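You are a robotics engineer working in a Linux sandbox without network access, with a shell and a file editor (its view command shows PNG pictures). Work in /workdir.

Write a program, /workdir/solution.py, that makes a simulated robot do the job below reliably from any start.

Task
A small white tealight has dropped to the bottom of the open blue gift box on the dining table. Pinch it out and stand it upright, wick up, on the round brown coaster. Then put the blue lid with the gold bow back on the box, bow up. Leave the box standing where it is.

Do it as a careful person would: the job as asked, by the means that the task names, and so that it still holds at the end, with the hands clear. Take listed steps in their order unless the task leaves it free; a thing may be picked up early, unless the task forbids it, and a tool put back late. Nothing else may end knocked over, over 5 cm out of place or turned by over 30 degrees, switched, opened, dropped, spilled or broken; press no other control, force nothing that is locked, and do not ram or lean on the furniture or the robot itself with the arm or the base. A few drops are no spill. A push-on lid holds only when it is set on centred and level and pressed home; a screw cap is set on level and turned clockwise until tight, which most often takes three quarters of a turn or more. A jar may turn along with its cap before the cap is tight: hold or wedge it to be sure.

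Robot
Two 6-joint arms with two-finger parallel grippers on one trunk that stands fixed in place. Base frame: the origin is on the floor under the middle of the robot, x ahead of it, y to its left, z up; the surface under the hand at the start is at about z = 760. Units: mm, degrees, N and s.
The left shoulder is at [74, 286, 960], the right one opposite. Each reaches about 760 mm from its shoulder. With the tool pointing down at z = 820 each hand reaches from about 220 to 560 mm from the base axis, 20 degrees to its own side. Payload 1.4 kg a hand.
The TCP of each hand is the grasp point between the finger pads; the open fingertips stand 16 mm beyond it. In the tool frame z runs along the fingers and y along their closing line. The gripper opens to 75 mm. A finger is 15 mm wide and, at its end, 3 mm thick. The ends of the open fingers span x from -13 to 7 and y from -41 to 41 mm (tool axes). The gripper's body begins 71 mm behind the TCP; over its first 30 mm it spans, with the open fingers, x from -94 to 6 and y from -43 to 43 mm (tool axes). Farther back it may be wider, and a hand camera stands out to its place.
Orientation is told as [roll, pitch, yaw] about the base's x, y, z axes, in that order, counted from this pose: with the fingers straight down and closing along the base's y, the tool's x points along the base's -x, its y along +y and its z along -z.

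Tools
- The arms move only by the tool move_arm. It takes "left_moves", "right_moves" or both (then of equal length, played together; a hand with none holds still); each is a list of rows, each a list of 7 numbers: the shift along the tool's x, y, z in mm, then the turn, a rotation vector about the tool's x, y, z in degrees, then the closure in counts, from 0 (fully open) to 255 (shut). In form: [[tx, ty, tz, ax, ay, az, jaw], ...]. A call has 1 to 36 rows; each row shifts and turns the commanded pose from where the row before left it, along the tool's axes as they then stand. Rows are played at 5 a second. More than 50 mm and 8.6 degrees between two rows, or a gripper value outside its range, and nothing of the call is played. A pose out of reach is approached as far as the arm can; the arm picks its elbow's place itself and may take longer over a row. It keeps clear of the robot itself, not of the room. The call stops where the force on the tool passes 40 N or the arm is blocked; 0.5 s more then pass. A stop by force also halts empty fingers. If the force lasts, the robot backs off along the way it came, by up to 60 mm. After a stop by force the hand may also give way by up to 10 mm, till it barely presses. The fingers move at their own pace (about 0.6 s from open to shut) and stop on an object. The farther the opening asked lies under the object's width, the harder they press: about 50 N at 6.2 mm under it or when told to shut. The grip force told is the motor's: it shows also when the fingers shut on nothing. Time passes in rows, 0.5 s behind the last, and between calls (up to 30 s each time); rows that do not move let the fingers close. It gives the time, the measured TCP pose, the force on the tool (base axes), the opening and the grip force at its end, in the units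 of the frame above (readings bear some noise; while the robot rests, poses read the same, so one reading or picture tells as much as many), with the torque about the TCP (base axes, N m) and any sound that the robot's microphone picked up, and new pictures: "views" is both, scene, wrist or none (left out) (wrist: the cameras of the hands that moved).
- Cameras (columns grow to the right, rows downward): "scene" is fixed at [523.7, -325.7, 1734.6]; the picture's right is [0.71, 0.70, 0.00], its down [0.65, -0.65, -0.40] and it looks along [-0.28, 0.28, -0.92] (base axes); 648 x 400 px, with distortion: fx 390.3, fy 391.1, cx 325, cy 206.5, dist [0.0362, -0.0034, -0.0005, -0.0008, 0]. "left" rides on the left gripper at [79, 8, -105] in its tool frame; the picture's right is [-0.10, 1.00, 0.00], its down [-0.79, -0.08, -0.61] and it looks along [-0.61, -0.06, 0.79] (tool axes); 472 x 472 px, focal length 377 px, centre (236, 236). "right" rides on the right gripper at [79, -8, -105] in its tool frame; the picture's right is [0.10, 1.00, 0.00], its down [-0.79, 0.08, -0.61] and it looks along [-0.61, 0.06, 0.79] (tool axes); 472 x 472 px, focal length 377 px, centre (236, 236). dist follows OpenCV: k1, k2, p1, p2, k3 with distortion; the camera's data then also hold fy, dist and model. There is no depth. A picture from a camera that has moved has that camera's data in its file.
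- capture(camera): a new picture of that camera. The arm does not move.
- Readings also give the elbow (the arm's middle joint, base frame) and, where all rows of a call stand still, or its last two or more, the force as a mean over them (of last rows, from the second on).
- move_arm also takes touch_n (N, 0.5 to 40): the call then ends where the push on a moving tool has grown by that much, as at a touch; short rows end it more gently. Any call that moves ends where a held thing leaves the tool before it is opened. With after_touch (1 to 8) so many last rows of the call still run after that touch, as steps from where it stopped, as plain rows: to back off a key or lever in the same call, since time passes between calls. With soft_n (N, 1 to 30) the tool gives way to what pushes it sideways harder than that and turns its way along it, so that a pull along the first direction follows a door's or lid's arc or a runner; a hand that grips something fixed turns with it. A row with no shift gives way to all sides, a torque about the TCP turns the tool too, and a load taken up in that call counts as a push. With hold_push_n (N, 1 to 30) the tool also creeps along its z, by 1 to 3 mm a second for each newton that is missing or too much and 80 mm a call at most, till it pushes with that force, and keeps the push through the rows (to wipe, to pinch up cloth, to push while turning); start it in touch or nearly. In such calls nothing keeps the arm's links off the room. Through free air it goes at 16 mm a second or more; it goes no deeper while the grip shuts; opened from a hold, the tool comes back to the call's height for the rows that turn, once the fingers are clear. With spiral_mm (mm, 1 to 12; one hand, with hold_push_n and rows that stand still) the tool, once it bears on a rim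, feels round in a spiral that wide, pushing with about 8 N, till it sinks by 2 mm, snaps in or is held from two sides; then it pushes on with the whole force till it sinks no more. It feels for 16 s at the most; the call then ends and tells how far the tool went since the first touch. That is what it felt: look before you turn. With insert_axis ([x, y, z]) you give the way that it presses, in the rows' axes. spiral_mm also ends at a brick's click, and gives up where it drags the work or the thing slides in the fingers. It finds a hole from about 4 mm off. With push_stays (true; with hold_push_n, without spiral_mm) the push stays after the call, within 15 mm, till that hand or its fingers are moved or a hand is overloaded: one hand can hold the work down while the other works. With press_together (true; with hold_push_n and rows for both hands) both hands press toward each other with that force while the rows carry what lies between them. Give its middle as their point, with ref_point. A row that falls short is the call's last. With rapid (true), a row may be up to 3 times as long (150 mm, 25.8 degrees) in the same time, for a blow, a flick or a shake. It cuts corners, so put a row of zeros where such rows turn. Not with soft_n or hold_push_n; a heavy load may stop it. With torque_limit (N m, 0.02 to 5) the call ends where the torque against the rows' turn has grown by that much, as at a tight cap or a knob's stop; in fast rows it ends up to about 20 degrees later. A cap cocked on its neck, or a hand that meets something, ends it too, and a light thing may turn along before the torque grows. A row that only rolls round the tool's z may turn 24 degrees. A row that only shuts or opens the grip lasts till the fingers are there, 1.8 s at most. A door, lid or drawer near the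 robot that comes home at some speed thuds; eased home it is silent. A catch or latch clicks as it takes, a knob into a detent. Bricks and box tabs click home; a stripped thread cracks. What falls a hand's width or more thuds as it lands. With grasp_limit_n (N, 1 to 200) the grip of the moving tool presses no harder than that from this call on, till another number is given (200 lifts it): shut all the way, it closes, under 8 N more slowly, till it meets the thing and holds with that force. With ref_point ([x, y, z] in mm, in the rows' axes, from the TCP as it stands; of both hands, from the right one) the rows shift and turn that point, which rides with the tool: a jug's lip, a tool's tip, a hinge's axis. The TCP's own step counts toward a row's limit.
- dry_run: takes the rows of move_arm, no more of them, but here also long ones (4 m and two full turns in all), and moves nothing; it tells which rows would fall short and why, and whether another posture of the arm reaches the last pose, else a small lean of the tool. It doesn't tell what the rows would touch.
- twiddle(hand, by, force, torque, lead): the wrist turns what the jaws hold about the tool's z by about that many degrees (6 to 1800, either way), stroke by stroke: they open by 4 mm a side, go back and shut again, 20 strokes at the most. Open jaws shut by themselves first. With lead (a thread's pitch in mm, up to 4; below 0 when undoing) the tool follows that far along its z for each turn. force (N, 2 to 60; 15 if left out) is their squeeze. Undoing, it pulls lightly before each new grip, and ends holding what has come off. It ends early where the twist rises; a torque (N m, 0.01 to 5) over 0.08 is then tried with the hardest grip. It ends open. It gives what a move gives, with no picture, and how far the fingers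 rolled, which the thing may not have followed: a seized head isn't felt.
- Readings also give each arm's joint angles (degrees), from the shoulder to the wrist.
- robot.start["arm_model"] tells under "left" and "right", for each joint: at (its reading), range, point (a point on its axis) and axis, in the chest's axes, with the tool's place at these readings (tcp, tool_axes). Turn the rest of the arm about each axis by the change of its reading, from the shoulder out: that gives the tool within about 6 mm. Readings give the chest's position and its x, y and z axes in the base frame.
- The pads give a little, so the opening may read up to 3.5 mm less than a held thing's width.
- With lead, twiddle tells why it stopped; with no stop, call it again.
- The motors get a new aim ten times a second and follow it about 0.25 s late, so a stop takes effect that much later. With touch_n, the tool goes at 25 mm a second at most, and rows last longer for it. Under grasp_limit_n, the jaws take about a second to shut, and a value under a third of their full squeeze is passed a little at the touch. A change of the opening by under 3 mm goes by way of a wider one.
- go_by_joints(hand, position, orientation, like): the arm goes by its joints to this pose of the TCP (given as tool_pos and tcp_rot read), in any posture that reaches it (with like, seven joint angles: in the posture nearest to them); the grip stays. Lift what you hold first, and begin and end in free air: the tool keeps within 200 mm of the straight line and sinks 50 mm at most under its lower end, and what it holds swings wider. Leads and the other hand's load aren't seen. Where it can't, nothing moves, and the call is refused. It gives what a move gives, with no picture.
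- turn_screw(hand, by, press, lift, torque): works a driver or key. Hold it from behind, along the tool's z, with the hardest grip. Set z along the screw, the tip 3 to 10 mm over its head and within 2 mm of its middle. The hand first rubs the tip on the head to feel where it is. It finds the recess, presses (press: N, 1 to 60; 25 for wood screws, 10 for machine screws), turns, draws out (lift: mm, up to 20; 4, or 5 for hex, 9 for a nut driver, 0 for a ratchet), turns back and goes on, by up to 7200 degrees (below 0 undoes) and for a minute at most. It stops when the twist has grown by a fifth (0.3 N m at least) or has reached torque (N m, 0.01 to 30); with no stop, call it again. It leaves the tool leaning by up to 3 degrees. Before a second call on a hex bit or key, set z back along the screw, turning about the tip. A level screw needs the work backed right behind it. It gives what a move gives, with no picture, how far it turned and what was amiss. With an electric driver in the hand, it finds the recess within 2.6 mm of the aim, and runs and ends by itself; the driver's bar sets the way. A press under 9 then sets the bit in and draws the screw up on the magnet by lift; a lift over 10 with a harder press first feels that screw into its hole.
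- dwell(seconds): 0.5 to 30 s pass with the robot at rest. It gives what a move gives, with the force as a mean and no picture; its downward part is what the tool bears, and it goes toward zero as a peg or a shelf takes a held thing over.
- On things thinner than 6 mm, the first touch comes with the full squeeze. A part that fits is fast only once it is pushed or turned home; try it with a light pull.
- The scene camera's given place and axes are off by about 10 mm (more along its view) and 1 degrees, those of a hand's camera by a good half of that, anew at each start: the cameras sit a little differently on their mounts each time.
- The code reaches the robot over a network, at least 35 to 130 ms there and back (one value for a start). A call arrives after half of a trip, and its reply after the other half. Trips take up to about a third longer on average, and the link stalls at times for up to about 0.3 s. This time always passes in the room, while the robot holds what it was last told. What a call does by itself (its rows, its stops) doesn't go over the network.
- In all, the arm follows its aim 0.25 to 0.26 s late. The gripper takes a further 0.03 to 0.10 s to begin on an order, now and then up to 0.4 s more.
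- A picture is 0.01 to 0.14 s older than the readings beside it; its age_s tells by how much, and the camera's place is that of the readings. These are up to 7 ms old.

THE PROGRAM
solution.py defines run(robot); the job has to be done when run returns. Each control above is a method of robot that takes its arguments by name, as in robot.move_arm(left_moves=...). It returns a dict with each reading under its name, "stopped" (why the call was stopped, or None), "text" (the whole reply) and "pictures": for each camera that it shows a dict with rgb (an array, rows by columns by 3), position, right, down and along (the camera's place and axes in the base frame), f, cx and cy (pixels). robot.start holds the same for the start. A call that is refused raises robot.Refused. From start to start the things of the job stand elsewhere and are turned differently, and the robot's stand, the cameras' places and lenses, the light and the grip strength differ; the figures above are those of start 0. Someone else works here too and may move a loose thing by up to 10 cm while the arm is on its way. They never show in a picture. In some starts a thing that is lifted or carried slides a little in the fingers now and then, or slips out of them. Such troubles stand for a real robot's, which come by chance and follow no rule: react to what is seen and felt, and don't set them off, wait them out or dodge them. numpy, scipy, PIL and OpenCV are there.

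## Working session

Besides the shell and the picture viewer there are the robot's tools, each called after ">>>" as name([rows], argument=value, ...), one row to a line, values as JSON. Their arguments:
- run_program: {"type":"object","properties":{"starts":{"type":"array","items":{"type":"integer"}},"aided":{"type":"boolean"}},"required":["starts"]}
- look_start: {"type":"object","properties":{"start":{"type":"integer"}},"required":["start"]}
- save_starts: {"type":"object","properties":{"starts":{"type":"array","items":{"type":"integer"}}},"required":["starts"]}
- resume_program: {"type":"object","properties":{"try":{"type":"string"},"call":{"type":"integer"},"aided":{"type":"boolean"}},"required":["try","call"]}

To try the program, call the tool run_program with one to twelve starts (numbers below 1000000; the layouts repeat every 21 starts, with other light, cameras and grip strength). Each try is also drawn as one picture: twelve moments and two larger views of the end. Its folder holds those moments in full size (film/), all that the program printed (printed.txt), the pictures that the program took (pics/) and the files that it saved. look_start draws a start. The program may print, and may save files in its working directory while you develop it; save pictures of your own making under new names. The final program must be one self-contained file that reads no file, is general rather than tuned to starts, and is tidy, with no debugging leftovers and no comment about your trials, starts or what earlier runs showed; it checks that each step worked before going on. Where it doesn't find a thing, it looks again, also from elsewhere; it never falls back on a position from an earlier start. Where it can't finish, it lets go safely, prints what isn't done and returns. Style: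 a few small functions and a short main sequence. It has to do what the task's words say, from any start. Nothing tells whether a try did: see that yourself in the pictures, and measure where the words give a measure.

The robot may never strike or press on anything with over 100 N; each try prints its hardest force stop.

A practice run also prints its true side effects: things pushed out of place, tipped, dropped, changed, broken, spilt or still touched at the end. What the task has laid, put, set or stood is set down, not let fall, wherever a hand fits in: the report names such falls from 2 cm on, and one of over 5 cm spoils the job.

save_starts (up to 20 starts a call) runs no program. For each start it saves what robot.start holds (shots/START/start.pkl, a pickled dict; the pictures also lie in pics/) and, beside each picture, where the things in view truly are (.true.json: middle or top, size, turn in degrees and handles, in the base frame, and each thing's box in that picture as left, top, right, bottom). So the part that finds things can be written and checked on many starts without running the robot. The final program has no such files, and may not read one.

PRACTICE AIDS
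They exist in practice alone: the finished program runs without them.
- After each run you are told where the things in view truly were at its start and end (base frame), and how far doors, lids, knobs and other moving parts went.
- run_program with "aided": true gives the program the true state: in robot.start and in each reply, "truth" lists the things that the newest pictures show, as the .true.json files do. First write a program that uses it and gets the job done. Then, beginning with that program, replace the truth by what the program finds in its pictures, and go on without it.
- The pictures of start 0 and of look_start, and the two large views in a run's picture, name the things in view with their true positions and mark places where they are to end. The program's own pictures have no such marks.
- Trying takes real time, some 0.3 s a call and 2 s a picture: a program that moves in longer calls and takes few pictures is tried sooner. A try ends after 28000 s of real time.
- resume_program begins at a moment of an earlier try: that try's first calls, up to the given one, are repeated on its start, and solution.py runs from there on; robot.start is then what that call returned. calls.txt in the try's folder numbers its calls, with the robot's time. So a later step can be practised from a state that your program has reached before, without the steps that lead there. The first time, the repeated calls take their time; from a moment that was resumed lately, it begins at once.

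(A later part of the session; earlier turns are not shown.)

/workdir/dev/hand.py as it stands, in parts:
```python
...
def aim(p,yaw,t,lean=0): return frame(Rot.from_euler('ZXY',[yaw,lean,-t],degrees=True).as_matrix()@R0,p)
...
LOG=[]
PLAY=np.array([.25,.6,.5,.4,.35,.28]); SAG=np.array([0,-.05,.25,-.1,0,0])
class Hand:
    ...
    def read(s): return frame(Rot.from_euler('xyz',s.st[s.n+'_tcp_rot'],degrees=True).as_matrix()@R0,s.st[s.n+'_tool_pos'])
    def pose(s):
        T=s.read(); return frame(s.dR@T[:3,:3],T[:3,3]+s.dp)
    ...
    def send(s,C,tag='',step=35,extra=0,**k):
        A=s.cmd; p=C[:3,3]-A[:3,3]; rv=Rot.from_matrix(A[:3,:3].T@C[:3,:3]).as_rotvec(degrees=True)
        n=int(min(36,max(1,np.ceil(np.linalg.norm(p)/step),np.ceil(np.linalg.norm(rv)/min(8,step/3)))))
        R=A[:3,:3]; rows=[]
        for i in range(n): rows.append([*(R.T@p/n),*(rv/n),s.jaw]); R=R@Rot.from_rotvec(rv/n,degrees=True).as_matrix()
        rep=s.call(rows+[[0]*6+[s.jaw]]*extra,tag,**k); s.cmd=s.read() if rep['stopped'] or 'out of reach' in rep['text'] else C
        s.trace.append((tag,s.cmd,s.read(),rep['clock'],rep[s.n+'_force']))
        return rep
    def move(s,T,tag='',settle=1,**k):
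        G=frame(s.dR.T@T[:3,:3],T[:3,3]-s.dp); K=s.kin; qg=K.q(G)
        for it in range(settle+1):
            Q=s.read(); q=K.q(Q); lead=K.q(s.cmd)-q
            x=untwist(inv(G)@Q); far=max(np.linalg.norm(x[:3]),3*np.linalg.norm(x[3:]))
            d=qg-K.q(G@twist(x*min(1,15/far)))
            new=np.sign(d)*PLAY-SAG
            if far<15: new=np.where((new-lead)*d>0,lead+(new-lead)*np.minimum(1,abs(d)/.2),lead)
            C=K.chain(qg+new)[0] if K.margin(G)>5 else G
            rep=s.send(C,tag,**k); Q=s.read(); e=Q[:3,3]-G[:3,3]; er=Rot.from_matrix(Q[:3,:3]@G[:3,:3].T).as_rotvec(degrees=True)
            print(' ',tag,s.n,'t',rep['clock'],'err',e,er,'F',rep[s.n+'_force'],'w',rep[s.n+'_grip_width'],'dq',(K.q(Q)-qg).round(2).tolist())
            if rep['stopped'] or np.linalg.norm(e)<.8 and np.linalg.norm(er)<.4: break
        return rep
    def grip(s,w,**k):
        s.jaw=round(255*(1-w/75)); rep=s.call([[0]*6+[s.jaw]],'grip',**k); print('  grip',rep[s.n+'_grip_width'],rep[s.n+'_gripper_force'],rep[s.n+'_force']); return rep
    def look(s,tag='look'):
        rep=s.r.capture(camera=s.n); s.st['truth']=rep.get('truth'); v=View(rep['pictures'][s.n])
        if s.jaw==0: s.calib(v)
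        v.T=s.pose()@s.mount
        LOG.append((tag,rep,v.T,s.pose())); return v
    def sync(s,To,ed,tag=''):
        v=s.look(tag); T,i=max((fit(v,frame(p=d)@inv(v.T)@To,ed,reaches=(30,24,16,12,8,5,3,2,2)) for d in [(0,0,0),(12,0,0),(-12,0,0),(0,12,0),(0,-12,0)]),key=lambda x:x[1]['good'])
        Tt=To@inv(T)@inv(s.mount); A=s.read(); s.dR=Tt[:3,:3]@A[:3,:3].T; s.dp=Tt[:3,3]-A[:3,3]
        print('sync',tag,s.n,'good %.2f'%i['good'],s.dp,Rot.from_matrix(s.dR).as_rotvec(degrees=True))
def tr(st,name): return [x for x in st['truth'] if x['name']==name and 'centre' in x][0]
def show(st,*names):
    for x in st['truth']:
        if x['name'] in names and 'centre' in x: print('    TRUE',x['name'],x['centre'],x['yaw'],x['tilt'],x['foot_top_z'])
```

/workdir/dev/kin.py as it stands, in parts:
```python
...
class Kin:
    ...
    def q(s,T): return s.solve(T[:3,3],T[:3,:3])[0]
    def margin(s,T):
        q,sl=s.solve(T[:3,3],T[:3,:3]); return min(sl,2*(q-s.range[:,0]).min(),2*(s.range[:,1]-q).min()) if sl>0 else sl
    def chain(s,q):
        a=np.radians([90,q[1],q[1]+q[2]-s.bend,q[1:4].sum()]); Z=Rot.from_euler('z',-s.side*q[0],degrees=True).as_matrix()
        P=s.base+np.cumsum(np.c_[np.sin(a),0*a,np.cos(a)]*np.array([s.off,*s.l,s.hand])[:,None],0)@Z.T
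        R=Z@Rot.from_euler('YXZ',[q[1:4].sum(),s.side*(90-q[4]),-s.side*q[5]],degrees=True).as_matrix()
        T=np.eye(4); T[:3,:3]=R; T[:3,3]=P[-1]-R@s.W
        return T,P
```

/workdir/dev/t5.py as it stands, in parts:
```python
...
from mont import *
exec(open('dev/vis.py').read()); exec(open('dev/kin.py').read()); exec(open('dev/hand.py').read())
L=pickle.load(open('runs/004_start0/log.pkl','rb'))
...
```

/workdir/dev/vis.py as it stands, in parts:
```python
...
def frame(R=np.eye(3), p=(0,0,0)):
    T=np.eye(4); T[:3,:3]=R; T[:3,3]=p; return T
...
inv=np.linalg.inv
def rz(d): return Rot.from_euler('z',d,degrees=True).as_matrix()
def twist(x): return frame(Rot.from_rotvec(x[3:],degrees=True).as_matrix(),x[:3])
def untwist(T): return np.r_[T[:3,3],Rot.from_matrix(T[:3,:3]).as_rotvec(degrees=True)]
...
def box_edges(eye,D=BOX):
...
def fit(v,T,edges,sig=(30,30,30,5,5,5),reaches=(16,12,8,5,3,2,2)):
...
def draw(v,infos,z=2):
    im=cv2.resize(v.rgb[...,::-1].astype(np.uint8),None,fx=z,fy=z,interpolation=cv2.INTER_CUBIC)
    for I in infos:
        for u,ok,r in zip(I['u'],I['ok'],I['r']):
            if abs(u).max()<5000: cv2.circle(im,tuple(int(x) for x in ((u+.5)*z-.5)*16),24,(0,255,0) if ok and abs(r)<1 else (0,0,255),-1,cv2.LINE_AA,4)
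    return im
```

View /workdir/dev/w.png

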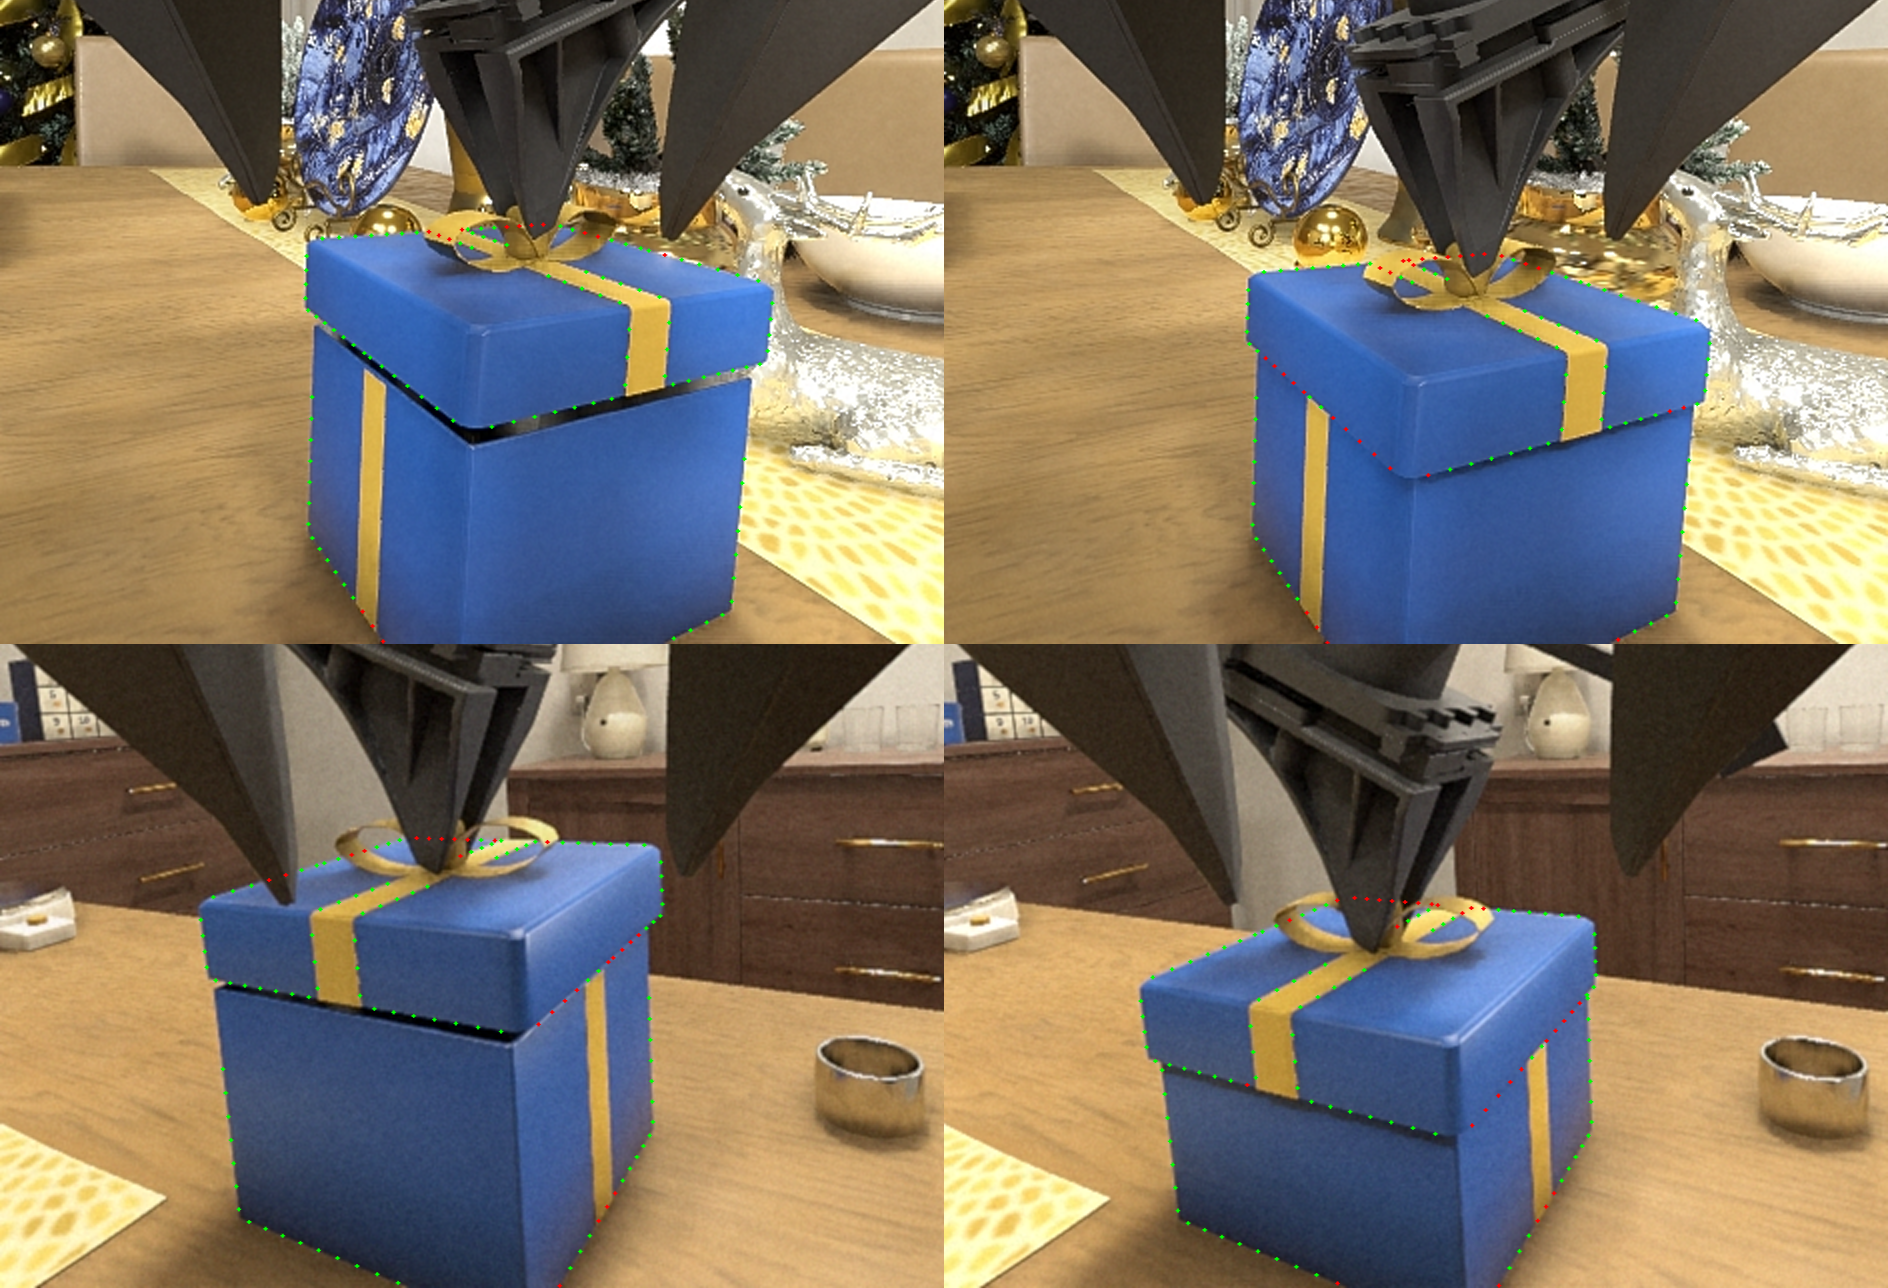

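```bash
cd /workdir; python - <<'E'
s=open('dev/hand.py').read()
a=s.index("    def move(s,T"); b=s.index("    def grip(s")
s=s[:a]+'''    def move(s,T,tag='',settle=1,**k):
        G=frame(s.dR.T@T[:3,:3],T[:3,3]-s.dp); K=s.kin; qg=K.q(G)
        Q=s.read(); q=K.q(Q); lead=K.q(s.cmd)-q
        x=untwist(inv(G)@Q); far=max(np.linalg.norm(x[:3]),3*np.linalg.norm(x[3:]))
        d=qg-K.q(G@twist(x*min(1,25/far)))
        new=np.sign(d)*PLAY*.8-SAG; new=lead+(new-lead)*np.minimum(1,abs(d)/.4)
        C=K.chain(qg+new)[0] if K.margin(G)>5 else G
        for it in range(settle+1):
            rep=s.send(C,tag,**k); Q=s.read(); e=Q[:3,3]-G[:3,3]; er=Rot.from_matrix(Q[:3,:3]@G[:3,:3].T).as_rotvec(degrees=True)
            print(' ',tag,s.n,'t',rep['clock'],'err',e,er,'F',rep[s.n+'_force'],'w',rep[s.n+'_grip_width'])
            if rep['stopped'] or np.linalg.norm(e)<1.5: break
            C=frame(C[:3,:3],C[:3,3]-e)
        return rep
'''+s[b:]
open('dev/hand.py','w').write(s)
E
cat > dev/e4.py <<'E'
def shut_box(eye):
    E=box_edges(eye); return E[E[:,2]<70]
def run(robot):
  st=dict(robot.start); L,R=Hand(robot,'left',st),Hand(robot,'right',st)
  up=lambda z:frame(p=[0,0,z])
  def box():
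    x=tr(st,'gift box'); return frame(rz(x['yaw']+90),[*x['centre'][:2],760])
  try:
    Tb=box(); b=Tb[:3,3]*[1,1,0]; l=tr(st,'box lid'); Tl=frame(rz(l['yaw']),[*l['centre'][:2],760])
    H,O=(R,L) if b[1]<50 else (L,R)
    O.move(aim([300,330*O.kin.side,960],0,15),'park',0)
    H.move(aim(b+[-60,0,920],0,15),'look',0); H.sync(Tb,box_edges)
    def relook():
        H.move(aim(b+[-15,0,900],0,15),'look',0); H.look(); show(st,'tealight','gift box'); H.sync(box(),box_edges); return np.array([*tr(st,'tealight')['centre'][:2],0])
    tea=relook(); H.jaw=255
    for off,d,press in [((0,0),(0,20),3),((0,-6),(0,-20),3),((0,0),(20,0),6),((-8,0),(-20,0),6),((0,0),(-20,0),2),((5,0),(20,0),2)]:
        rel=tea-box()[:3,3]; t=np.clip(24+.45*(rel[0]+d[0]/2),5,45); lean=np.clip(rel[1]*.4,-15,15); print('DRAG',off,d,press,'rel',rel[:2],t,lean)
        T=aim(tea+[*off,779],0,t,lean)@frame(p=[-3,0,-16])
        H.move(up(90)@T,'in',0); H.move(up(15)@T,'in',1); H.move(T,'on',0,step=8); H.look(); show(st,'tealight')
        H.send(up(-press)@H.cmd,'press'); print('   pressed',untwist(inv(T)@H.pose()),st[H.n+'_force'])
        H.send(frame(p=[*d,0])@H.cmd,'drag',step=5); print('   dragged',H.pose()[:3,3]-T[:3,3],st[H.n+'_force'])
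        H.move(frame(p=[*d,90])@T,'up',0); tea=relook()
    H.jaw=0; Tb=box()
    def G(t,k): return frame(rz(k))@aim([0,0,29.7+12],0,t)@frame(p=[3,0,-9])
    m,hn,t,k,j=max((min(40,*[H.kin.margin(up(z)@Tl@G(t,k)) for z in (0,80)],*[H.kin.margin(up(z)@Tb@G(t,j)) for z in (68,120)])-abs(t-25),H.n,t,k,j) for H in (L,R) for t in (20,25,30,35,40,45) for k in (0,180) for j in (0,90,-90))
    print('plan',m,hn,t,k,j); H,O=(L,R) if hn=='left' else (R,L)
    O.move(aim([300,330*O.kin.side,960],0,15),'park',0)
    g=G(t,k)
    H.move(up(130)@Tl@g,'look',0); H.look()
    H.move(up(70)@Tl@g@frame(p=[15,0,-10]),'look',0); H.sync(Tl,lid_edges)
    H.move(up(30)@Tl@g,'pre',0); H.look(); l=tr(st,'box lid'); show(st,'box lid'); Tl=frame(rz(l['yaw']),[*l['centre'][:2],760]); H.sync(Tl,lid_edges)
    H.jaw=round(255*(1-45/75))
    H.move(Tl@g,'down',2); H.sync(Tl,lid_edges); print('at',untwist(inv(Tl@g)@H.pose()))
    H.grip(0); held=inv(g)
    def inhand():
        nonlocal held
        v=H.look(); T,i=fit(v,inv(H.mount)@held,lid_edges); held=H.mount@T
        print('inhand good %.2f'%i['good'],untwist(g@held))
    H.move(up(120)@Tl@g,'lift',0,step=20); inhand()
    Tt=Tb@frame(rz(j-k))
    H.move(up(130)@Tt@inv(held),'over',1,step=20); inhand()
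    az=O.kin.side*125; cam=b+rz(az)@[330,0,965]
    T=aim([0,0,0],az+180,43); T[:3,3]=cam-(T@O.mount)[:3,3]; print('obs margin',O.kin.margin(T),T[:3,3])
    O.move(T,'obs',0); O.sync(Tb,shut_box)
    def observe():
        v=O.look(); B,i=fit(v,inv(v.T)@Tb,shut_box); Q,i2=max((fit(v,frame(p=d)@inv(v.T)@H.pose()@held,lid_edges) for d in [(0,0,0),(8,0,0),(-8,0,0),(0,8,0),(0,-8,0)]),key=lambda x:x[1]['good'])
        rel=inv(B)@Q; print('observe good %.2f %.2f'%(i['good'],i2['good']),untwist(rel@frame(rz(k-j)))); show(st,'box lid','gift box')
        cv2.imwrite('fit%03d.png'%len(LOG),draw(v,[i,i2])[::-1,::-1])
        return rel
    def synced():
        Tt=Tb@observe()@inv(held); A=H.read(); H.dR=Tt[:3,:3]@A[:3,:3].T; H.dp=Tt[:3,3]-A[:3,3]
    synced()
    def hook(c,th,out,z,err):
        c=np.array([*c,0.]); ax=np.cross([0,0,1],c)/2**.5
        return Tb@twist(np.array([err[0],err[1],0,0,0,err[2]],float))@frame(Rot.from_rotvec(ax*th,degrees=True).as_matrix(),c*(66+out)+[0,0,97+z])@frame(p=-66*c)@frame(rz(j-k))@inv(held)
    for c,err in [((-1,1),(0,0,0)),((-1,-1),(2,-2,1.5)),((-1,1),(-2,2,-1.5)),((-1,-1),(2,2,-2.5)),((1,1),(0,0,0)),((-1,1),(2,-2,2.5))]:
        Tb=box(); print('HOOK',c,err)
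        H.move(hook(c,9,6,10,err),'hover',0); synced()
        H.move(hook(c,9,6,-8,err),'dip',1,step=10); observe()
        H.move(hook(c,9,-3,-9,err),'pull',0,step=5); observe()
        H.move(hook(c,0,-5,-13,err),'level',0,step=5); observe()
        H.move(hook(c,0,0,-26,err),'seat',0,step=5); observe(); inhand()
        if st[H.n+'_grip_width']<10: break
        H.move(hook(c,0,0,25,err),'out',0,step=8); inhand(); synced()
  finally: pickle.dump((L.trace,R.trace),open('trace.pkl','wb')); pickle.dump(LOG,open('log.pkl','wb'))
E
cat dev/vis.py dev/kin.py dev/hand.py dev/e4.py > solution.py
```

```text
(no output)
```

>>> run_program(starts=[4,2], aided=true)

```text
start 4: the program ran to its end; ended at 151 s after 179 calls; force stops 0; side effects: gift box lid is still touched; picture: runs/007_start4/film.png
truly, at the start (base frame, mm): tealight middle [520.0, -247.0, 772.0], turned -90.0 degrees; coaster top [571.0, -443.0, 766.0], turned -70.0 degrees; box lid middle [388.0, -48.0, 786.0], turned 89.0 degrees; gift box middle [520.0, -247.0, 808.0], turned -90.0 degrees; napkin ring middle [370.0, -367.0, 774.0], turned -90.0 degrees; coaster middle [571.0, -443.0, 763.0], turned -70.0 degrees
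truly, at the end (base frame, mm): box lid middle [523.0, -247.0, 907.0], turned 3.0 degrees; gift box middle [522.0, -248.0, 808.0], turned -87.0 degrees; napkin ring middle [370.0, -367.0, 774.0], turned -90.0 degrees; deer figurine middle [765.0, 126.0, 845.0], turned 118.0 degrees
.  -0.3]
    TRUE box lid [522.0, -249.0, 864.0] 1.0 0 [837.0, 890.0]
    TRUE gift box [523.0, -249.0, 808.0] -89.0 0 [760.0, 857.0]
  seat right t 137.4 err [-1.7 -1.   1.7] [-0.   0.2 -0. ] F [-5.1, -1.1, 0.7] w 15.1
observe good 0.93 0.69 [ 1.1  0.2 70.3 -0.3  0.2 -0.5]
    TRUE box lid [526.0, -248.0, 857.0] 0.0 0 [831.0, 883.0]
    TRUE gift box [525.0, -248.0, 808.0] -90.0 0 [760.0, 857.0]
inhand good 0.89 [-3.8 -0.4 -2.3 -0.5  4.   0.1]
  out right t 140.0 err [-2.   0.7 -4.1] [0.1 1.  0.2] F [-0.1, -0.9, -3.1] w 15.1
inhand good 0.89 [-3.7 -0.3 -2.3 -0.4  4.   0. ]
observe good 0.93 0.87 [  0.1   1.3 113.9  -0.    0.7  -0.1]
    TRUE box lid [525.0, -246.0, 901.0] 0.0 1 [874.0, 928.0]
    TRUE gift box [525.0, -247.0, 808.0] -90.0 0 [760.0, 857.0]
HOOK (-1, 1) (2, -2, 2.5)
  hover right t 141.4 err [-1.3  0.3 -3.2] [0.2 1.  0.3] F [4.3, 0.6, 1.4] w 15.1
observe good 0.93 0.74 [ -8.4   3.7 116.8  -6.6  -5.3   2.7]
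    TRUE box lid [514.0, -241.0, 903.0] 4.0 8 [863.0, 943.0]
    TRUE gift box [525.0, -247.0, 808.0] -90.0 0 [760.0, 857.0]
  dip right t 142.9 err [-0.6  0.5  1.2] [-0.2  0.1  0.2] F [-0.4, -0.3, 3.7] w 15.0
observe good 0.93 0.58 [ -5.1   4.6 105.6  -6.6  -6.5   2.6]
    TRUE box lid [517.0, -240.0, 892.0] 4.0 9 [851.0, 933.0]
    TRUE gift box [525.0, -247.0, 808.0] -90.0 0 [760.0, 857.0]
  pull right t 144.6 err [-1.5  0.2 -1.2] [0.2 0.2 0. ] F [-5.4, -0.5, -1.9] w 15.0
observe good 0.93 0.54 [  0.4   1.5 102.1  -6.3  -6.5   1.3]
    TRUE box lid [525.0, -246.0, 888.0] 4.0 9 [848.0, 929.0]
    TRUE gift box [527.0, -249.0, 808.0] -88.0 0 [760.0, 857.0]
  level right t 146.7 err [-2.1 -0.8 -0.1] [0.2 0.1 0.4] F [-3.1, -0.3, -0.9] w 15.0
observe good 0.93 0.70 [-0.4  0.2 86.   0.7 -0.2  0.4]
    TRUE box lid [529.0, -251.0, 873.0] 4.0 1 [845.0, 900.0]
    TRUE gift box [529.0, -250.0, 808.0] -87.0 0 [760.0, 857.0]
  seat right t 148.4 err [ 0.8 -1.6  0.3] [ 0.2 -0.3 -0.1] F [1.6, -1.0, 2.8] w 15.0
observe good 0.93 0.73 [-0.8  0.4 73.6  0.5 -0.4 -0.4]
    TRUE box lid [527.0, -250.0, 860.0] 3.0 1 [833.0, 888.0]
    TRUE gift box [528.0, -250.0, 808.0] -87.0 0 [760.0, 857.0]
inhand good 0.89 [-3.7 -0.3 -2.3 -0.4  4.  -0. ]
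  out right t 151.0 err [-3.   0.6 -3.5] [-0.1  0.8  0.1] F [7.3, 0.3, -1.3] w 15.0
inhand good 0.89 [-3.8 -0.2 -2.3 -0.3  4.   0. ]
observe good 0.93 0.86 [  0.3   1.3 120.1   0.6   0.6  -0.1]
    TRUE box lid [523.0, -247.0, 907.0] 3.0 1 [879.0, 934.0]
    TRUE gift box [522.0, -248.0, 808.0] -87.0 0 [760.0, 857.0]

start 2: the program ran to its end; ended at 132 s after 172 calls; force stops 0; side effects: gift box lid is still touched; picture: runs/007_start2/film.png
truly, at the start (base frame, mm): tealight middle [520.0, 162.0, 772.0], turned -90.0 degrees; coaster top [498.0, 6.0, 766.0], turned -14.0 degrees; box lid middle [452.0, 375.0, 786.0], turned -178.0 degrees; gift box middle [520.0, 162.0, 808.0], turned -90.0 degrees; napkin ring middle [370.0, 42.0, 774.0], turned -90.0 degrees; coaster middle [498.0, 6.0, 763.0], turned -14.0 degrees
truly, at the end (base frame, mm): box lid middle [527.0, 163.0, 907.0], turned 180.0 degrees; gift box middle [526.0, 163.0, 808.0], turned -91.0 degrees; coaster middle [498.0, 6.0, 763.0], turned -14.0 degrees; deer figurine middle [765.0, 176.0, 845.0], turned 118.0 degrees; small snowy fir tree middle [785.0, 324.0, 950.0], turned -115.0 degrees; footed jar middle [790.0, 360.0, 829.0], turned -90.0 degrees; jar lid middle [692.0, 450.0, 816.0], turned -10.0 degrees
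 1.1  0.2]
    TRUE box lid [525.0, 162.0, 865.0] 178.0 1 [837.0, 892.0]
    TRUE gift box [526.0, 162.0, 808.0] -92.0 0 [760.0, 857.0]
  seat left t 120.1 err [-1.4 -1.6  1.5] [-0.3 -0.1  0. ] F [-9.3, 1.5, 0.7] w 15.1
observe good 0.93 0.68 [ 1.6  0.4 71.1 -0.7  0.6  0.1]
    TRUE box lid [529.0, 163.0, 858.0] 177.0 1 [830.0, 886.0]
    TRUE gift box [527.0, 163.0, 808.0] -93.0 0 [760.0, 857.0]
inhand good 0.88 [ 3.8 -0.1 -1.8  0.1 -2.1  0. ]
  out left t 122.5 err [-1.1  0.8 -4.2] [ 0.1  0.6 -0. ] F [-0.5, 0.0, -2.6] w 15.1
inhand good 0.88 [ 3.7 -0.2 -1.8  0.1 -2.1  0. ]
observe good 0.95 0.89 [  2.2   1.5 114.6  -0.2   1.3   0.2]
    TRUE box lid [528.0, 165.0, 902.0] 177.0 1 [874.0, 930.0]
    TRUE gift box [527.0, 164.0, 808.0] -93.0 0 [760.0, 857.0]
HOOK (-1, 1) (2, -2, 2.5)
  hover left t 123.7 err [-1.4  0.2 -4.1] [ 0.4  0.5 -0.1] F [7.8, -3.2, 0.4] w 15.1
observe good 0.95 0.84 [-10.2   4.1 115.4  -5.9  -6.    2.4]
    TRUE box lid [513.0, 171.0, 902.0] 180.0 9 [862.0, 942.0]
    TRUE gift box [527.0, 164.0, 808.0] -93.0 0 [760.0, 857.0]
  dip left t 125.0 err [-1.1 -0.6 -0.8] [-0.3  0.   0.1] F [-5.9, 1.6, 1.0] w 15.1
observe good 0.93 0.80 [ -5.6   4.5 103.8  -6.5  -6.7   2.8]
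    TRUE box lid [517.0, 172.0, 890.0] -180.0 9 [848.0, 932.0]
    TRUE gift box [527.0, 164.0, 808.0] -93.0 0 [760.0, 857.0]
  pull left t 126.5 err [-2.2  1.2 -2.3] [0.5 0.5 0. ] F [-3.2, 2.4, -1.1] w 15.1
observe good 0.95 0.78 [  1.2   1.8 101.1  -5.9  -6.1   1.8]
    TRUE box lid [525.0, 167.0, 888.0] 180.0 8 [848.0, 928.0]
    TRUE gift box [528.0, 163.0, 808.0] -92.0 0 [760.0, 857.0]
  level left t 128.5 err [-2.7 -0.2 -0.4] [0.1 0.4 0.2] F [-10.1, 3.8, -3.2] w 15.1
observe good 0.95 0.70 [ 1.4  0.1 86.8  0.1  0.3  0.5]
    TRUE box lid [531.0, 160.0, 874.0] 180.0 0 [847.0, 900.0]
    TRUE gift box [530.0, 160.0, 808.0] -90.0 0 [760.0, 857.0]
  seat left t 129.8 err [ 0.4 -1.2 -2.9] [-0.1  0.2 -0.1] F [5.3, -3.1, -0.7] w 15.1
observe good 0.95 0.69 [-0.2  0.5 70.6 -0.3  0.4 -0. ]
    TRUE box lid [528.0, 161.0, 857.0] 179.0 0 [831.0, 884.0]
    TRUE gift box [528.0, 161.0, 808.0] -90.0 0 [760.0, 857.0]
inhand good 0.88 [ 3.7 -0.1 -1.9  0.1 -2.1  0. ]
  out left t 132.2 err [-0.2 -0.3 -4.1] [ 0.1  0.8 -0. ] F [6.3, -1.7, -0.9] w 15.1
inhand good 0.88 [ 3.7 -0.2 -1.8  0.1 -2.1  0. ]
observe good 0.95 0.87 [  2.3   1.  119.5   0.2   0.8   0.3]
    TRUE box lid [527.0, 163.0, 907.0] 180.0 1 [880.0, 934.0]
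    TRUE gift box [526.0, 163.0, 808.0] -91.0 0 [760.0, 857.0]
```

```bash
cd /workdir; for s in 4 2; do echo == $s; sed -n '1,/^plan/p' runs/007_start$s/printed.txt | grep -vE "^sync|^  (in|up|look) " | cut -c1-130; sed -n '/^plan/,$p' runs/007_start$s/printed.txt | grep -E "HOOK|observe|inhand|^at|!!" | cut -c1-100; done
```

```text
== 4
left mount 1.0 [  83.1   11.1 -108. ]
right mount 0.984375 [  83.6   -0.7 -105.7]
  park left t 1.1 err [ 1.6 -0.2  1.8] [ 0.1 -0.4  0.1] F [5.4, 0.3, 3.1] w 75.0
    TRUE tealight [520.0, -247.0, 772.0] -90.0 0 [764.0, 781.0]
    TRUE gift box [520.0, -247.0, 808.0] -90.0 0 [760.0, 857.0]
DRAG (0, 0) (0, 20) 3 rel [0. 0.] 24.0 0.0
  on right t 8.9 err [1.2 0.4 4.4] [ 0.1 -0.5 -0.1] F [-7.1, -0.4, 3.5] w 0.0
    TRUE tealight [520.0, -247.0, 772.0] -90.0 0 [764.0, 781.0]
   pressed [-3.4  1.  -3.6 -0.1 -0.7  0.1] [-0.5, -0.8, 3.9]
   dragged [ 3.6 13.9  4.6] [-1.4, -1.6, 3.9]
    TRUE tealight [523.0, -236.0, 772.0] -90.0 0 [764.0, 781.0]
    TRUE gift box [520.0, -247.0, 808.0] -90.0 0 [760.0, 857.0]
DRAG (0, -6) (0, -20) 3 rel [ 3. 11.] 25.35 4.4
  on right t 18.2 err [3.5 0.  6.1] [ 0.2 -0.9 -0.2] F [0.0, 0.6, 3.4] w 0.0
    TRUE tealight [525.0, -236.0, 772.0] -90.0 0 [764.0, 781.0]
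   pressed [-6.3  0.6 -3.3 -0.3 -1.1  0.2] [-1.6, -0.5, 5.2]
   dragged [  7.2 -14.    6.1] [2.1, 1.4, 4.2]
    TRUE tealight [528.0, -248.0, 772.0] -90.0 0 [764.0, 781.0]
    TRUE gift box [520.0, -247.0, 808.0] -90.0 0 [760.0, 857.0]
DRAG (0, 0) (20, 0) 6 rel [ 8. -1.] 32.1 -0.4
  on right t 27.7 err [4.  0.8 8.3] [ 0.2 -1.1 -0.1] F [-0.7, -0.4, 4.6] w 0.0
    TRUE tealight [531.0, -247.0, 772.0] -90.0 0 [764.0, 781.0]
   pressed [-11.    0.7  -2.6  -0.3  -2.    0.4] [-3.7, 0.3, 5.8]
   dragged [27.7  1.6  8.3] [-3.5, 1.0, 5.7]
    TRUE tealight [552.0, -245.0, 772.0] -90.0 0 [764.0, 781.0]
    TRUE gift box [520.0, -247.0, 808.0] -90.0 0 [760.0, 857.0]
DRAG (-8, 0) (-20, 0) 6 rel [32.  2.] 33.9 0.8
  on right t 37.4 err [4.5 0.5 8.8] [ 0.1 -1.4 -0.1] F [-4.3, -2.4, 4.9] w 0.0
    TRUE tealight [556.0, -245.0, 772.0] -90.0 0 [764.0, 781.0]
   pressed [-11.4   0.5  -3.   -0.1  -2.2   0.1] [0.1, -0.1, 5.6]
   dragged [ 2.8  1.9 10.5] [7.3, -0.3, 1.1]
    TRUE tealight [553.0, -244.0, 772.0] -90.0 0 [764.0, 781.0]
    TRUE gift box [520.0, -247.0, 808.0] -90.0 0 [760.0, 857.0]
DRAG (0, 0) (-20, 0) 2 rel [33.  3.] 34.35 1.2000000000000002
  on right t 47.3 err [3.1 0.8 8.7] [ 0.1 -1.2  0. ] F [-8.3, -1.4, 4.2] w 0.0
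    TRUE tealight [555.0, -244.0, 772.0] -90.0 0 [764.0, 781.0]
   pressed [-8.8  1.5 -5.  -0.2 -1.6  0.1] [-1.8, 0.0, 5.2]
   dragged [-0.7  2.  10.3] [5.4, -0.3, 0.9]
    TRUE tealight [552.0, -244.0, 772.0] -90.0 0 [764.0, 781.0]
    TRUE gift box [520.0, -247.0, 808.0] -90.0 0 [760.0, 857.0]
DRAG (5, 0) (20, 0) 2 rel [32.  3.] 42.900000000000006 1.2000000000000002
  on right t 57.1 err [ 6.5  0.2 12.5] [ 0.3 -2.1 -0.2] F [-4.3, -0.9, 4.8] w 0.0
    TRUE tealight [560.0, -243.0, 772.0] -90.0 0 [764.0, 781.0]
   pressed [-14.2   0.8  -3.9  -0.1  -2.3   0.3] [-5.2, -1.4, 5.1]
   dragged [26.1  1.6 12.5] [-6.2, -1.3, 5.3]
    TRUE tealight [577.0, -241.0, 772.0] -90.0 0 [764.0, 781.0]
    TRUE gift box [536.0, -245.0, 808.0] -90.0 0 [760.0, 857.0]
plan 40 right 25 0 0
at [ 0.5  0.2 -0.9 -0.1  0.1 -0. ]
inhand good 0.88 [-0.8 -0.  -0.6 -0.   0.2 -1.3]
inhand good 0.88 [-0.7 -0.1 -0.6 -0.   0.2 -1.2]
observe good 0.93 0.77 [-10.9  14.5 127.5   2.2   2.5   0.9]
HOOK (-1, 1) (0, 0, 0)
observe good 0.93 0.69 [ -7.8   4.  114.4  -7.   -5.3  -0.6]
observe good 0.93 0.57 [-8.6  6.7 99.8 -6.3 -5.8  1.4]
observe good 0.93 0.51 [  0.5   0.7 100.7  -6.1  -6.4   0.9]
observe good 0.93 0.74 [ 0.5  0.1 84.2  0.8  0.3  0. ]
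observe good 0.93 0.70 [-0.9  0.3 70.8  0.3 -0.1 -0.6]
inhand good 0.88 [-0.9  0.  -2.5  0.   0.3 -0.1]
inhand good 0.88 [-0.9 -0.  -2.5  0.   0.3 -0. ]
observe good 0.93 0.83 [ -0.1   1.1 117.8   0.8   0.7  -1. ]
HOOK (-1, -1) (2, -2, 1.5)
observe good 0.93 0.80 [-10.8  -6.9 115.8   6.3  -5.4   2.6]
observe good 0.93 0.78 [-7.1 -9.2 99.3  6.7 -5.6  1.4]
observe good 0.93 0.77 [  0.5  -3.5 102.4   6.7  -6.8  -0.4]
observe good 0.93 0.59 [ 1.1 -1.5 94.6  1.5 -0.9 -0.4]
observe good 0.93 0.67 [ 1.4 -0.8 86.1  7.3  0.1 -0.4]
inhand good 0.89 [-2.4  0.9 -2.5  1.2  2.2 -0.3]
inhand good 0.89 [-2.4  0.9 -2.5  1.1  2.3 -0.3]
observe good 0.93 0.87 [ -1.1  -4.4 119.1   0.1   0.9   0.4]
HOOK (-1, 1) (-2, 2, -1.5)
observe good 0.93 0.70 [ -8.9   5.5 117.4  -7.3  -5.3  -0.5]
observe good 0.93 0.61 [-10.2   9.3 102.7  -6.7  -6.   -1.2]
observe good 0.93 0.58 [ -3.2   2.6 102.1  -7.2  -6.   -0.7]
observe good 0.93 0.72 [ 0.8  2.  94.3 -2.  -0.5 -0.5]
observe good 0.93 0.67 [ 0.9  1.4 88.9 -5.6  0.1 -0.6]
inhand good 0.89 [-3.7 -0.7 -2.3 -0.9  4.   0.1]
inhand good 0.89 [-3.7 -0.7 -2.3 -0.9  3.9  0.2]
observe good 0.93 0.81 [ -2.8   5.6 117.7   0.5   1.   -1. ]
HOOK (-1, -1) (2, 2, -2.5)
observe good 0.93 0.82 [-10.2  -2.3 115.8   6.3  -5.4  -2.6]
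observe good 0.93 0.80 [-7.3 -4.7 99.8  6.3 -5.7 -3.1]
observe good 0.93 0.76 [  1.1  -1.9 101.6   6.3  -6.7  -1.8]
observe good 0.93 0.74 [-0.1  0.2 87.9  0.1  0.2 -1.2]
observe good 0.93 0.69 [-1.2  0.  74.2 -0.1 -0.2 -0.4]
inhand good 0.89 [-3.7 -0.5 -2.3 -0.7  4.   0. ]
inhand good 0.89 [-3.7 -0.5 -2.3 -0.6  4.   0. ]
observe good 0.93 0.84 [  1.4   0.1 120.9   0.1   0.7  -0.3]
HOOK (1, 1) (0, 0, 0)
observe good 0.93 0.84 [  2.5   3.  125.9  -5.8   6.7  -1.9]
observe good 0.93 0.78 [  5.9   5.3 102.5  -7.    6.5  -0.1]
observe good 0.93 0.74 [-0.3  0.8 97.5 -6.5  6.8 -0.5]
observe good 0.93 0.71 [-1.4  0.1 76.9 -0.1  0.  -0.3]
observe good 0.93 0.69 [ 1.1  0.2 70.3 -0.3  0.2 -0.5]
inhand good 0.89 [-3.8 -0.4 -2.3 -0.5  4.   0.1]
inhand good 0.89 [-3.7 -0.3 -2.3 -0.4  4.   0. ]
observe good 0.93 0.87 [  0.1   1.3 113.9  -0.    0.7  -0.1]
HOOK (-1, 1) (2, -2, 2.5)
observe good 0.93 0.74 [ -8.4   3.7 116.8  -6.6  -5.3   2.7]
observe good 0.93 0.58 [ -5.1   4.6 105.6  -6.6  -6.5   2.6]
observe good 0.93 0.54 [  0.4   1.5 102.1  -6.3  -6.5   1.3]
observe good 0.93 0.70 [-0.4  0.2 86.   0.7 -0.2  0.4]
observe good 0.93 0.73 [-0.8  0.4 73.6  0.5 -0.4 -0.4]
inhand good 0.89 [-3.7 -0.3 -2.3 -0.4  4.  -0. ]
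inhand good 0.89 [-3.8 -0.2 -2.3 -0.3  4.   0. ]
observe good 0.93 0.86 [  0.3   1.3 120.1   0.6   0.6  -0.1]
== 2
left mount 1.0 [  81.4   12.8 -106.2]
right mount 0.984375 [  82.8   -9.5 -103.7]
  park right t 2.5 err [ 0.9 -0.6  1.4] [-0.2 -0.3 -0.6] F [2.0, 0.0, 1.5] w 75.0
    TRUE tealight [520.0, 162.0, 772.0] -90.0 0 [764.0, 781.0]
    TRUE gift box [520.0, 162.0, 808.0] -90.0 0 [760.0, 857.0]
DRAG (0, 0) (0, 20) 3 rel [0. 0.] 24.0 0.0
  on left t 9.2 err [ 1.5 -0.4  4.2] [-0.1 -0.5 -0.1] F [0.8, -0.2, 3.2] w 0.0
    TRUE tealight [521.0, 162.0, 772.0] -90.0 0 [764.0, 781.0]
   pressed [-3.6 -0.9 -3.   0.1 -0.8  0.1] [1.0, -0.3, 3.7]
   dragged [6.6 6.8 4.7] [5.0, -4.3, 3.4]
    TRUE tealight [525.0, 166.0, 772.0] -90.0 0 [764.0, 781.0]
    TRUE gift box [520.0, 162.0, 808.0] -90.0 0 [760.0, 857.0]
DRAG (0, -6) (0, -20) 3 rel [5. 4.] 26.25 1.6
  on left t 17.5 err [ 2.  -1.   4.9] [-0.1 -0.6  0.1] F [-0.9, -0.1, 2.5] w 0.0
    TRUE tealight [526.0, 166.0, 772.0] -90.0 0 [764.0, 781.0]
   pressed [-4.6 -1.1 -3.1  0.1 -0.9 -0.1] [-0.3, 0.0, 2.8]
   dragged [  4.8 -15.7   5.1] [-4.3, 2.6, 3.6]
    TRUE tealight [530.0, 156.0, 772.0] -90.0 0 [764.0, 781.0]
    TRUE gift box [520.0, 162.0, 808.0] -90.0 0 [760.0, 857.0]
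DRAG (0, 0) (20, 0) 6 rel [10. -6.] 33.0 -2.4000000000000004
  on left t 25.2 err [ 4.1 -1.   7. ] [-0.4 -1.2  0.1] F [1.2, -0.9, 3.5] w 0.0
    TRUE tealight [534.0, 155.0, 772.0] -90.0 0 [764.0, 781.0]
   pressed [-9.4 -2.4 -1.9  0.6 -2.  -0.3] [-3.1, 0.6, 4.9]
   dragged [26.9 -3.6  6.9] [-8.1, 2.0, 2.9]
    TRUE tealight [555.0, 151.0, 772.0] -90.0 0 [764.0, 781.0]
    TRUE gift box [520.0, 162.0, 808.0] -90.0 0 [760.0, 857.0]
DRAG (-8, 0) (-20, 0) 6 rel [ 35. -11.] 35.25 -4.4
  on left t 33.6 err [ 5.  -1.5  8.4] [-0.6 -1.2 -0.1] F [-0.4, -0.4, 2.8] w 0.0
    TRUE tealight [558.0, 150.0, 772.0] -90.0 0 [764.0, 781.0]
   pressed [-11.5  -3.6  -1.2   0.8  -2.1  -0.3] [-1.2, 1.0, 6.0]
   dragged [ 1.6 -4.6  9.3] [6.9, -2.4, 1.5]
    TRUE tealight [554.0, 150.0, 772.0] -90.0 0 [764.0, 781.0]
    TRUE gift box [520.0, 162.0, 808.0] -90.0 0 [760.0, 857.0]
DRAG (0, 0) (-20, 0) 2 rel [ 34. -12.] 34.8 -4.800000000000001
  on left t 41.9 err [ 4.1 -2.   8.2] [-0.3 -1.2  0. ] F [-1.4, 0.5, 5.5] w 0.0
    TRUE tealight [557.0, 149.0, 772.0] -90.0 0 [764.0, 781.0]
   pressed [-8.6 -2.3 -3.5  0.3 -1.4 -0.1] [-0.6, -0.1, 4.5]
   dragged [-1.3 -3.5  9.2] [4.7, -1.3, 2.3]
    TRUE tealight [553.0, 149.0, 772.0] -89.0 0 [764.0, 781.0]
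    TRUE gift box [520.0, 162.0, 808.0] -90.0 0 [760.0, 857.0]
DRAG (5, 0) (20, 0) 2 rel [ 33. -13.] 43.35 -5.2
  on left t 50.8 err [ 5.7 -2.5 10.1] [-0.7 -1.9  0. ] F [-2.7, 0.5, 3.8] w 0.0
    TRUE tealight [558.0, 148.0, 772.0] -90.0 0 [764.0, 781.0]
   pressed [-12.5  -4.   -1.6   0.8  -2.5  -0.4] [-2.0, 0.1, 3.6]
   dragged [26.  -3.9 10.2] [-5.9, 1.2, 3.8]
    TRUE tealight [574.0, 147.0, 772.0] -89.0 0 [764.0, 781.0]
    TRUE gift box [537.0, 161.0, 808.0] -90.0 0 [760.0, 857.0]
plan 40 left 25 180 0
at [-0.1  0.4 -0.2 -0.2 -0.3 -0.4]
inhand good 0.88 [ 2.1 -0.  -0.1  0.3 -0.5 -1.3]
inhand good 0.88 [ 2.  -0.  -0.1  0.2 -0.5 -1.1]
observe good 0.95 0.86 [  0.5  12.6 127.2   3.    0.2   0.5]
HOOK (-1, 1) (0, 0, 0)
observe good 0.95 0.82 [ -7.6   4.6 114.6  -6.3  -6.1  -0.2]
observe good 0.95 0.79 [ -7.5   5.7 104.8  -6.6  -6.5   0.1]
observe good 0.95 0.79 [  0.8   0.9 102.5  -6.5  -6.2   0.2]
observe good 0.95 0.69 [ 1.4  0.2 86.4 -0.1  0.3  0.4]
observe good 0.95 0.66 [-0.7  0.4 70.3 -0.   0.4  0. ]
inhand good 0.88 [ 2.  -0.1 -0.2  0.2 -0.5 -1. ]
inhand good 0.89 [ 2.  -0.1 -0.1  0.2 -0.5 -0.8]
observe good 0.95 0.86 [  2.3  -0.2 119.7   0.3   0.9   0.2]
HOOK (-1, -1) (2, -2, 1.5)
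observe good 0.95 0.77 [ -8.4  -5.9 114.3   7.3  -5.3   1.3]
observe good 0.95 0.68 [ -5.6  -8.9 102.1   6.3  -6.4   1.6]
observe good 0.95 0.66 [  0.7  -5.2 102.4   5.7  -6.6   0.1]
observe good 0.95 0.74 [ 1.8 -2.5 96.8 -0.5 -0.8  0.2]
observe good 0.95 0.72 [ 2.6 -1.9 94.2  0.1 -0.   0.7]
inhand good 0.86 [ 3.6 -0.4  0.  -0.4 -2.5 -0.3]
inhand good 0.86 [ 3.7 -0.5  0.1 -0.4 -2.6 -0.3]
observe good 0.95 0.87 [ -2.9  -3.8 117.4  -0.5   0.8   0.3]
HOOK (-1, 1) (-2, 2, -1.5)
observe good 0.95 0.84 [ -6.4   7.2 116.4  -6.2  -5.8  -0.3]
observe good 0.95 0.79 [ -9.3   7.5 102.9  -6.6  -5.9  -1.5]
observe good 0.95 0.78 [ -0.3   1.5 102.7  -6.4  -6.4  -1.2]
observe good 0.95 0.71 [ 1.3  0.  85.9 -0.3 -0.4 -0.4]
observe good 0.95 0.70 [-0.4  0.3 70.7 -0.4 -0.2  0.2]
inhand good 0.88 [ 3.7 -0.2 -1.9  0.1 -2.1 -0. ]
inhand good 0.88 [ 3.8 -0.1 -1.8  0.  -2.2  0. ]
observe good 0.95 0.87 [  1.5   1.2 122.5   0.    0.5  -0.2]
HOOK (-1, -1) (2, 2, -2.5)
observe good 0.95 0.78 [ -9.7  -1.  114.2   6.8  -5.5  -3.2]
observe good 0.95 0.70 [ -5.1  -4.5 105.4   6.   -6.6  -2.6]
observe good 0.95 0.68 [  1.7  -1.2 103.2   6.   -6.6  -2.2]
observe good 0.93 0.66 [ 0.4  1.3 87.2 -0.1 -0.1 -0.4]
observe good 0.95 0.70 [-0.3  0.2 73.5 -0.4 -0.2 -0. ]
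inhand good 0.88 [ 3.7 -0.2 -1.9  0.  -2.1 -0. ]
inhand good 0.89 [ 3.8 -0.2 -1.8  0.  -2.1  0. ]
observe good 0.93 0.87 [  2.6  -0.8 118.5  -0.6   0.6   0.2]
HOOK (1, 1) (0, 0, 0)
observe good 0.93 0.74 [  2.6   4.6 124.5  -5.9   5.9  -3. ]
observe good 0.93 0.80 [  6.8   7.4 102.9  -6.8   7.    0.1]
observe good 0.95 0.84 [ 0.7  1.7 96.2 -7.   7.3  0.2]
observe good 0.95 0.69 [-0.6  0.5 77.5  0.1  1.1  0.2]
observe good 0.93 0.68 [ 1.6  0.4 71.1 -0.7  0.6  0.1]
inhand good 0.88 [ 3.8 -0.1 -1.8  0.1 -2.1  0. ]
inhand good 0.88 [ 3.7 -0.2 -1.8  0.1 -2.1  0. ]
observe good 0.95 0.89 [  2.2   1.5 114.6  -0.2   1.3   0.2]
HOOK (-1, 1) (2, -2, 2.5)
observe good 0.95 0.84 [-10.2   4.1 115.4  -5.9  -6.    2.4]
observe good 0.93 0.80 [ -5.6   4.5 103.8  -6.5  -6.7   2.8]
observe good 0.95 0.78 [  1.2   1.8 101.1  -5.9  -6.1   1.8]
observe good 0.95 0.70 [ 1.4  0.1 86.8  0.1  0.3  0.5]
observe good 0.95 0.69 [-0.2  0.5 70.6 -0.3  0.4 -0. ]
inhand good 0.88 [ 3.7 -0.1 -1.9  0.1 -2.1  0. ]
inhand good 0.88 [ 3.7 -0.2 -1.8  0.1 -2.1  0. ]
observe good 0.95 0.87 [  2.3   1.  119.5   0.2   0.8   0.3]
```

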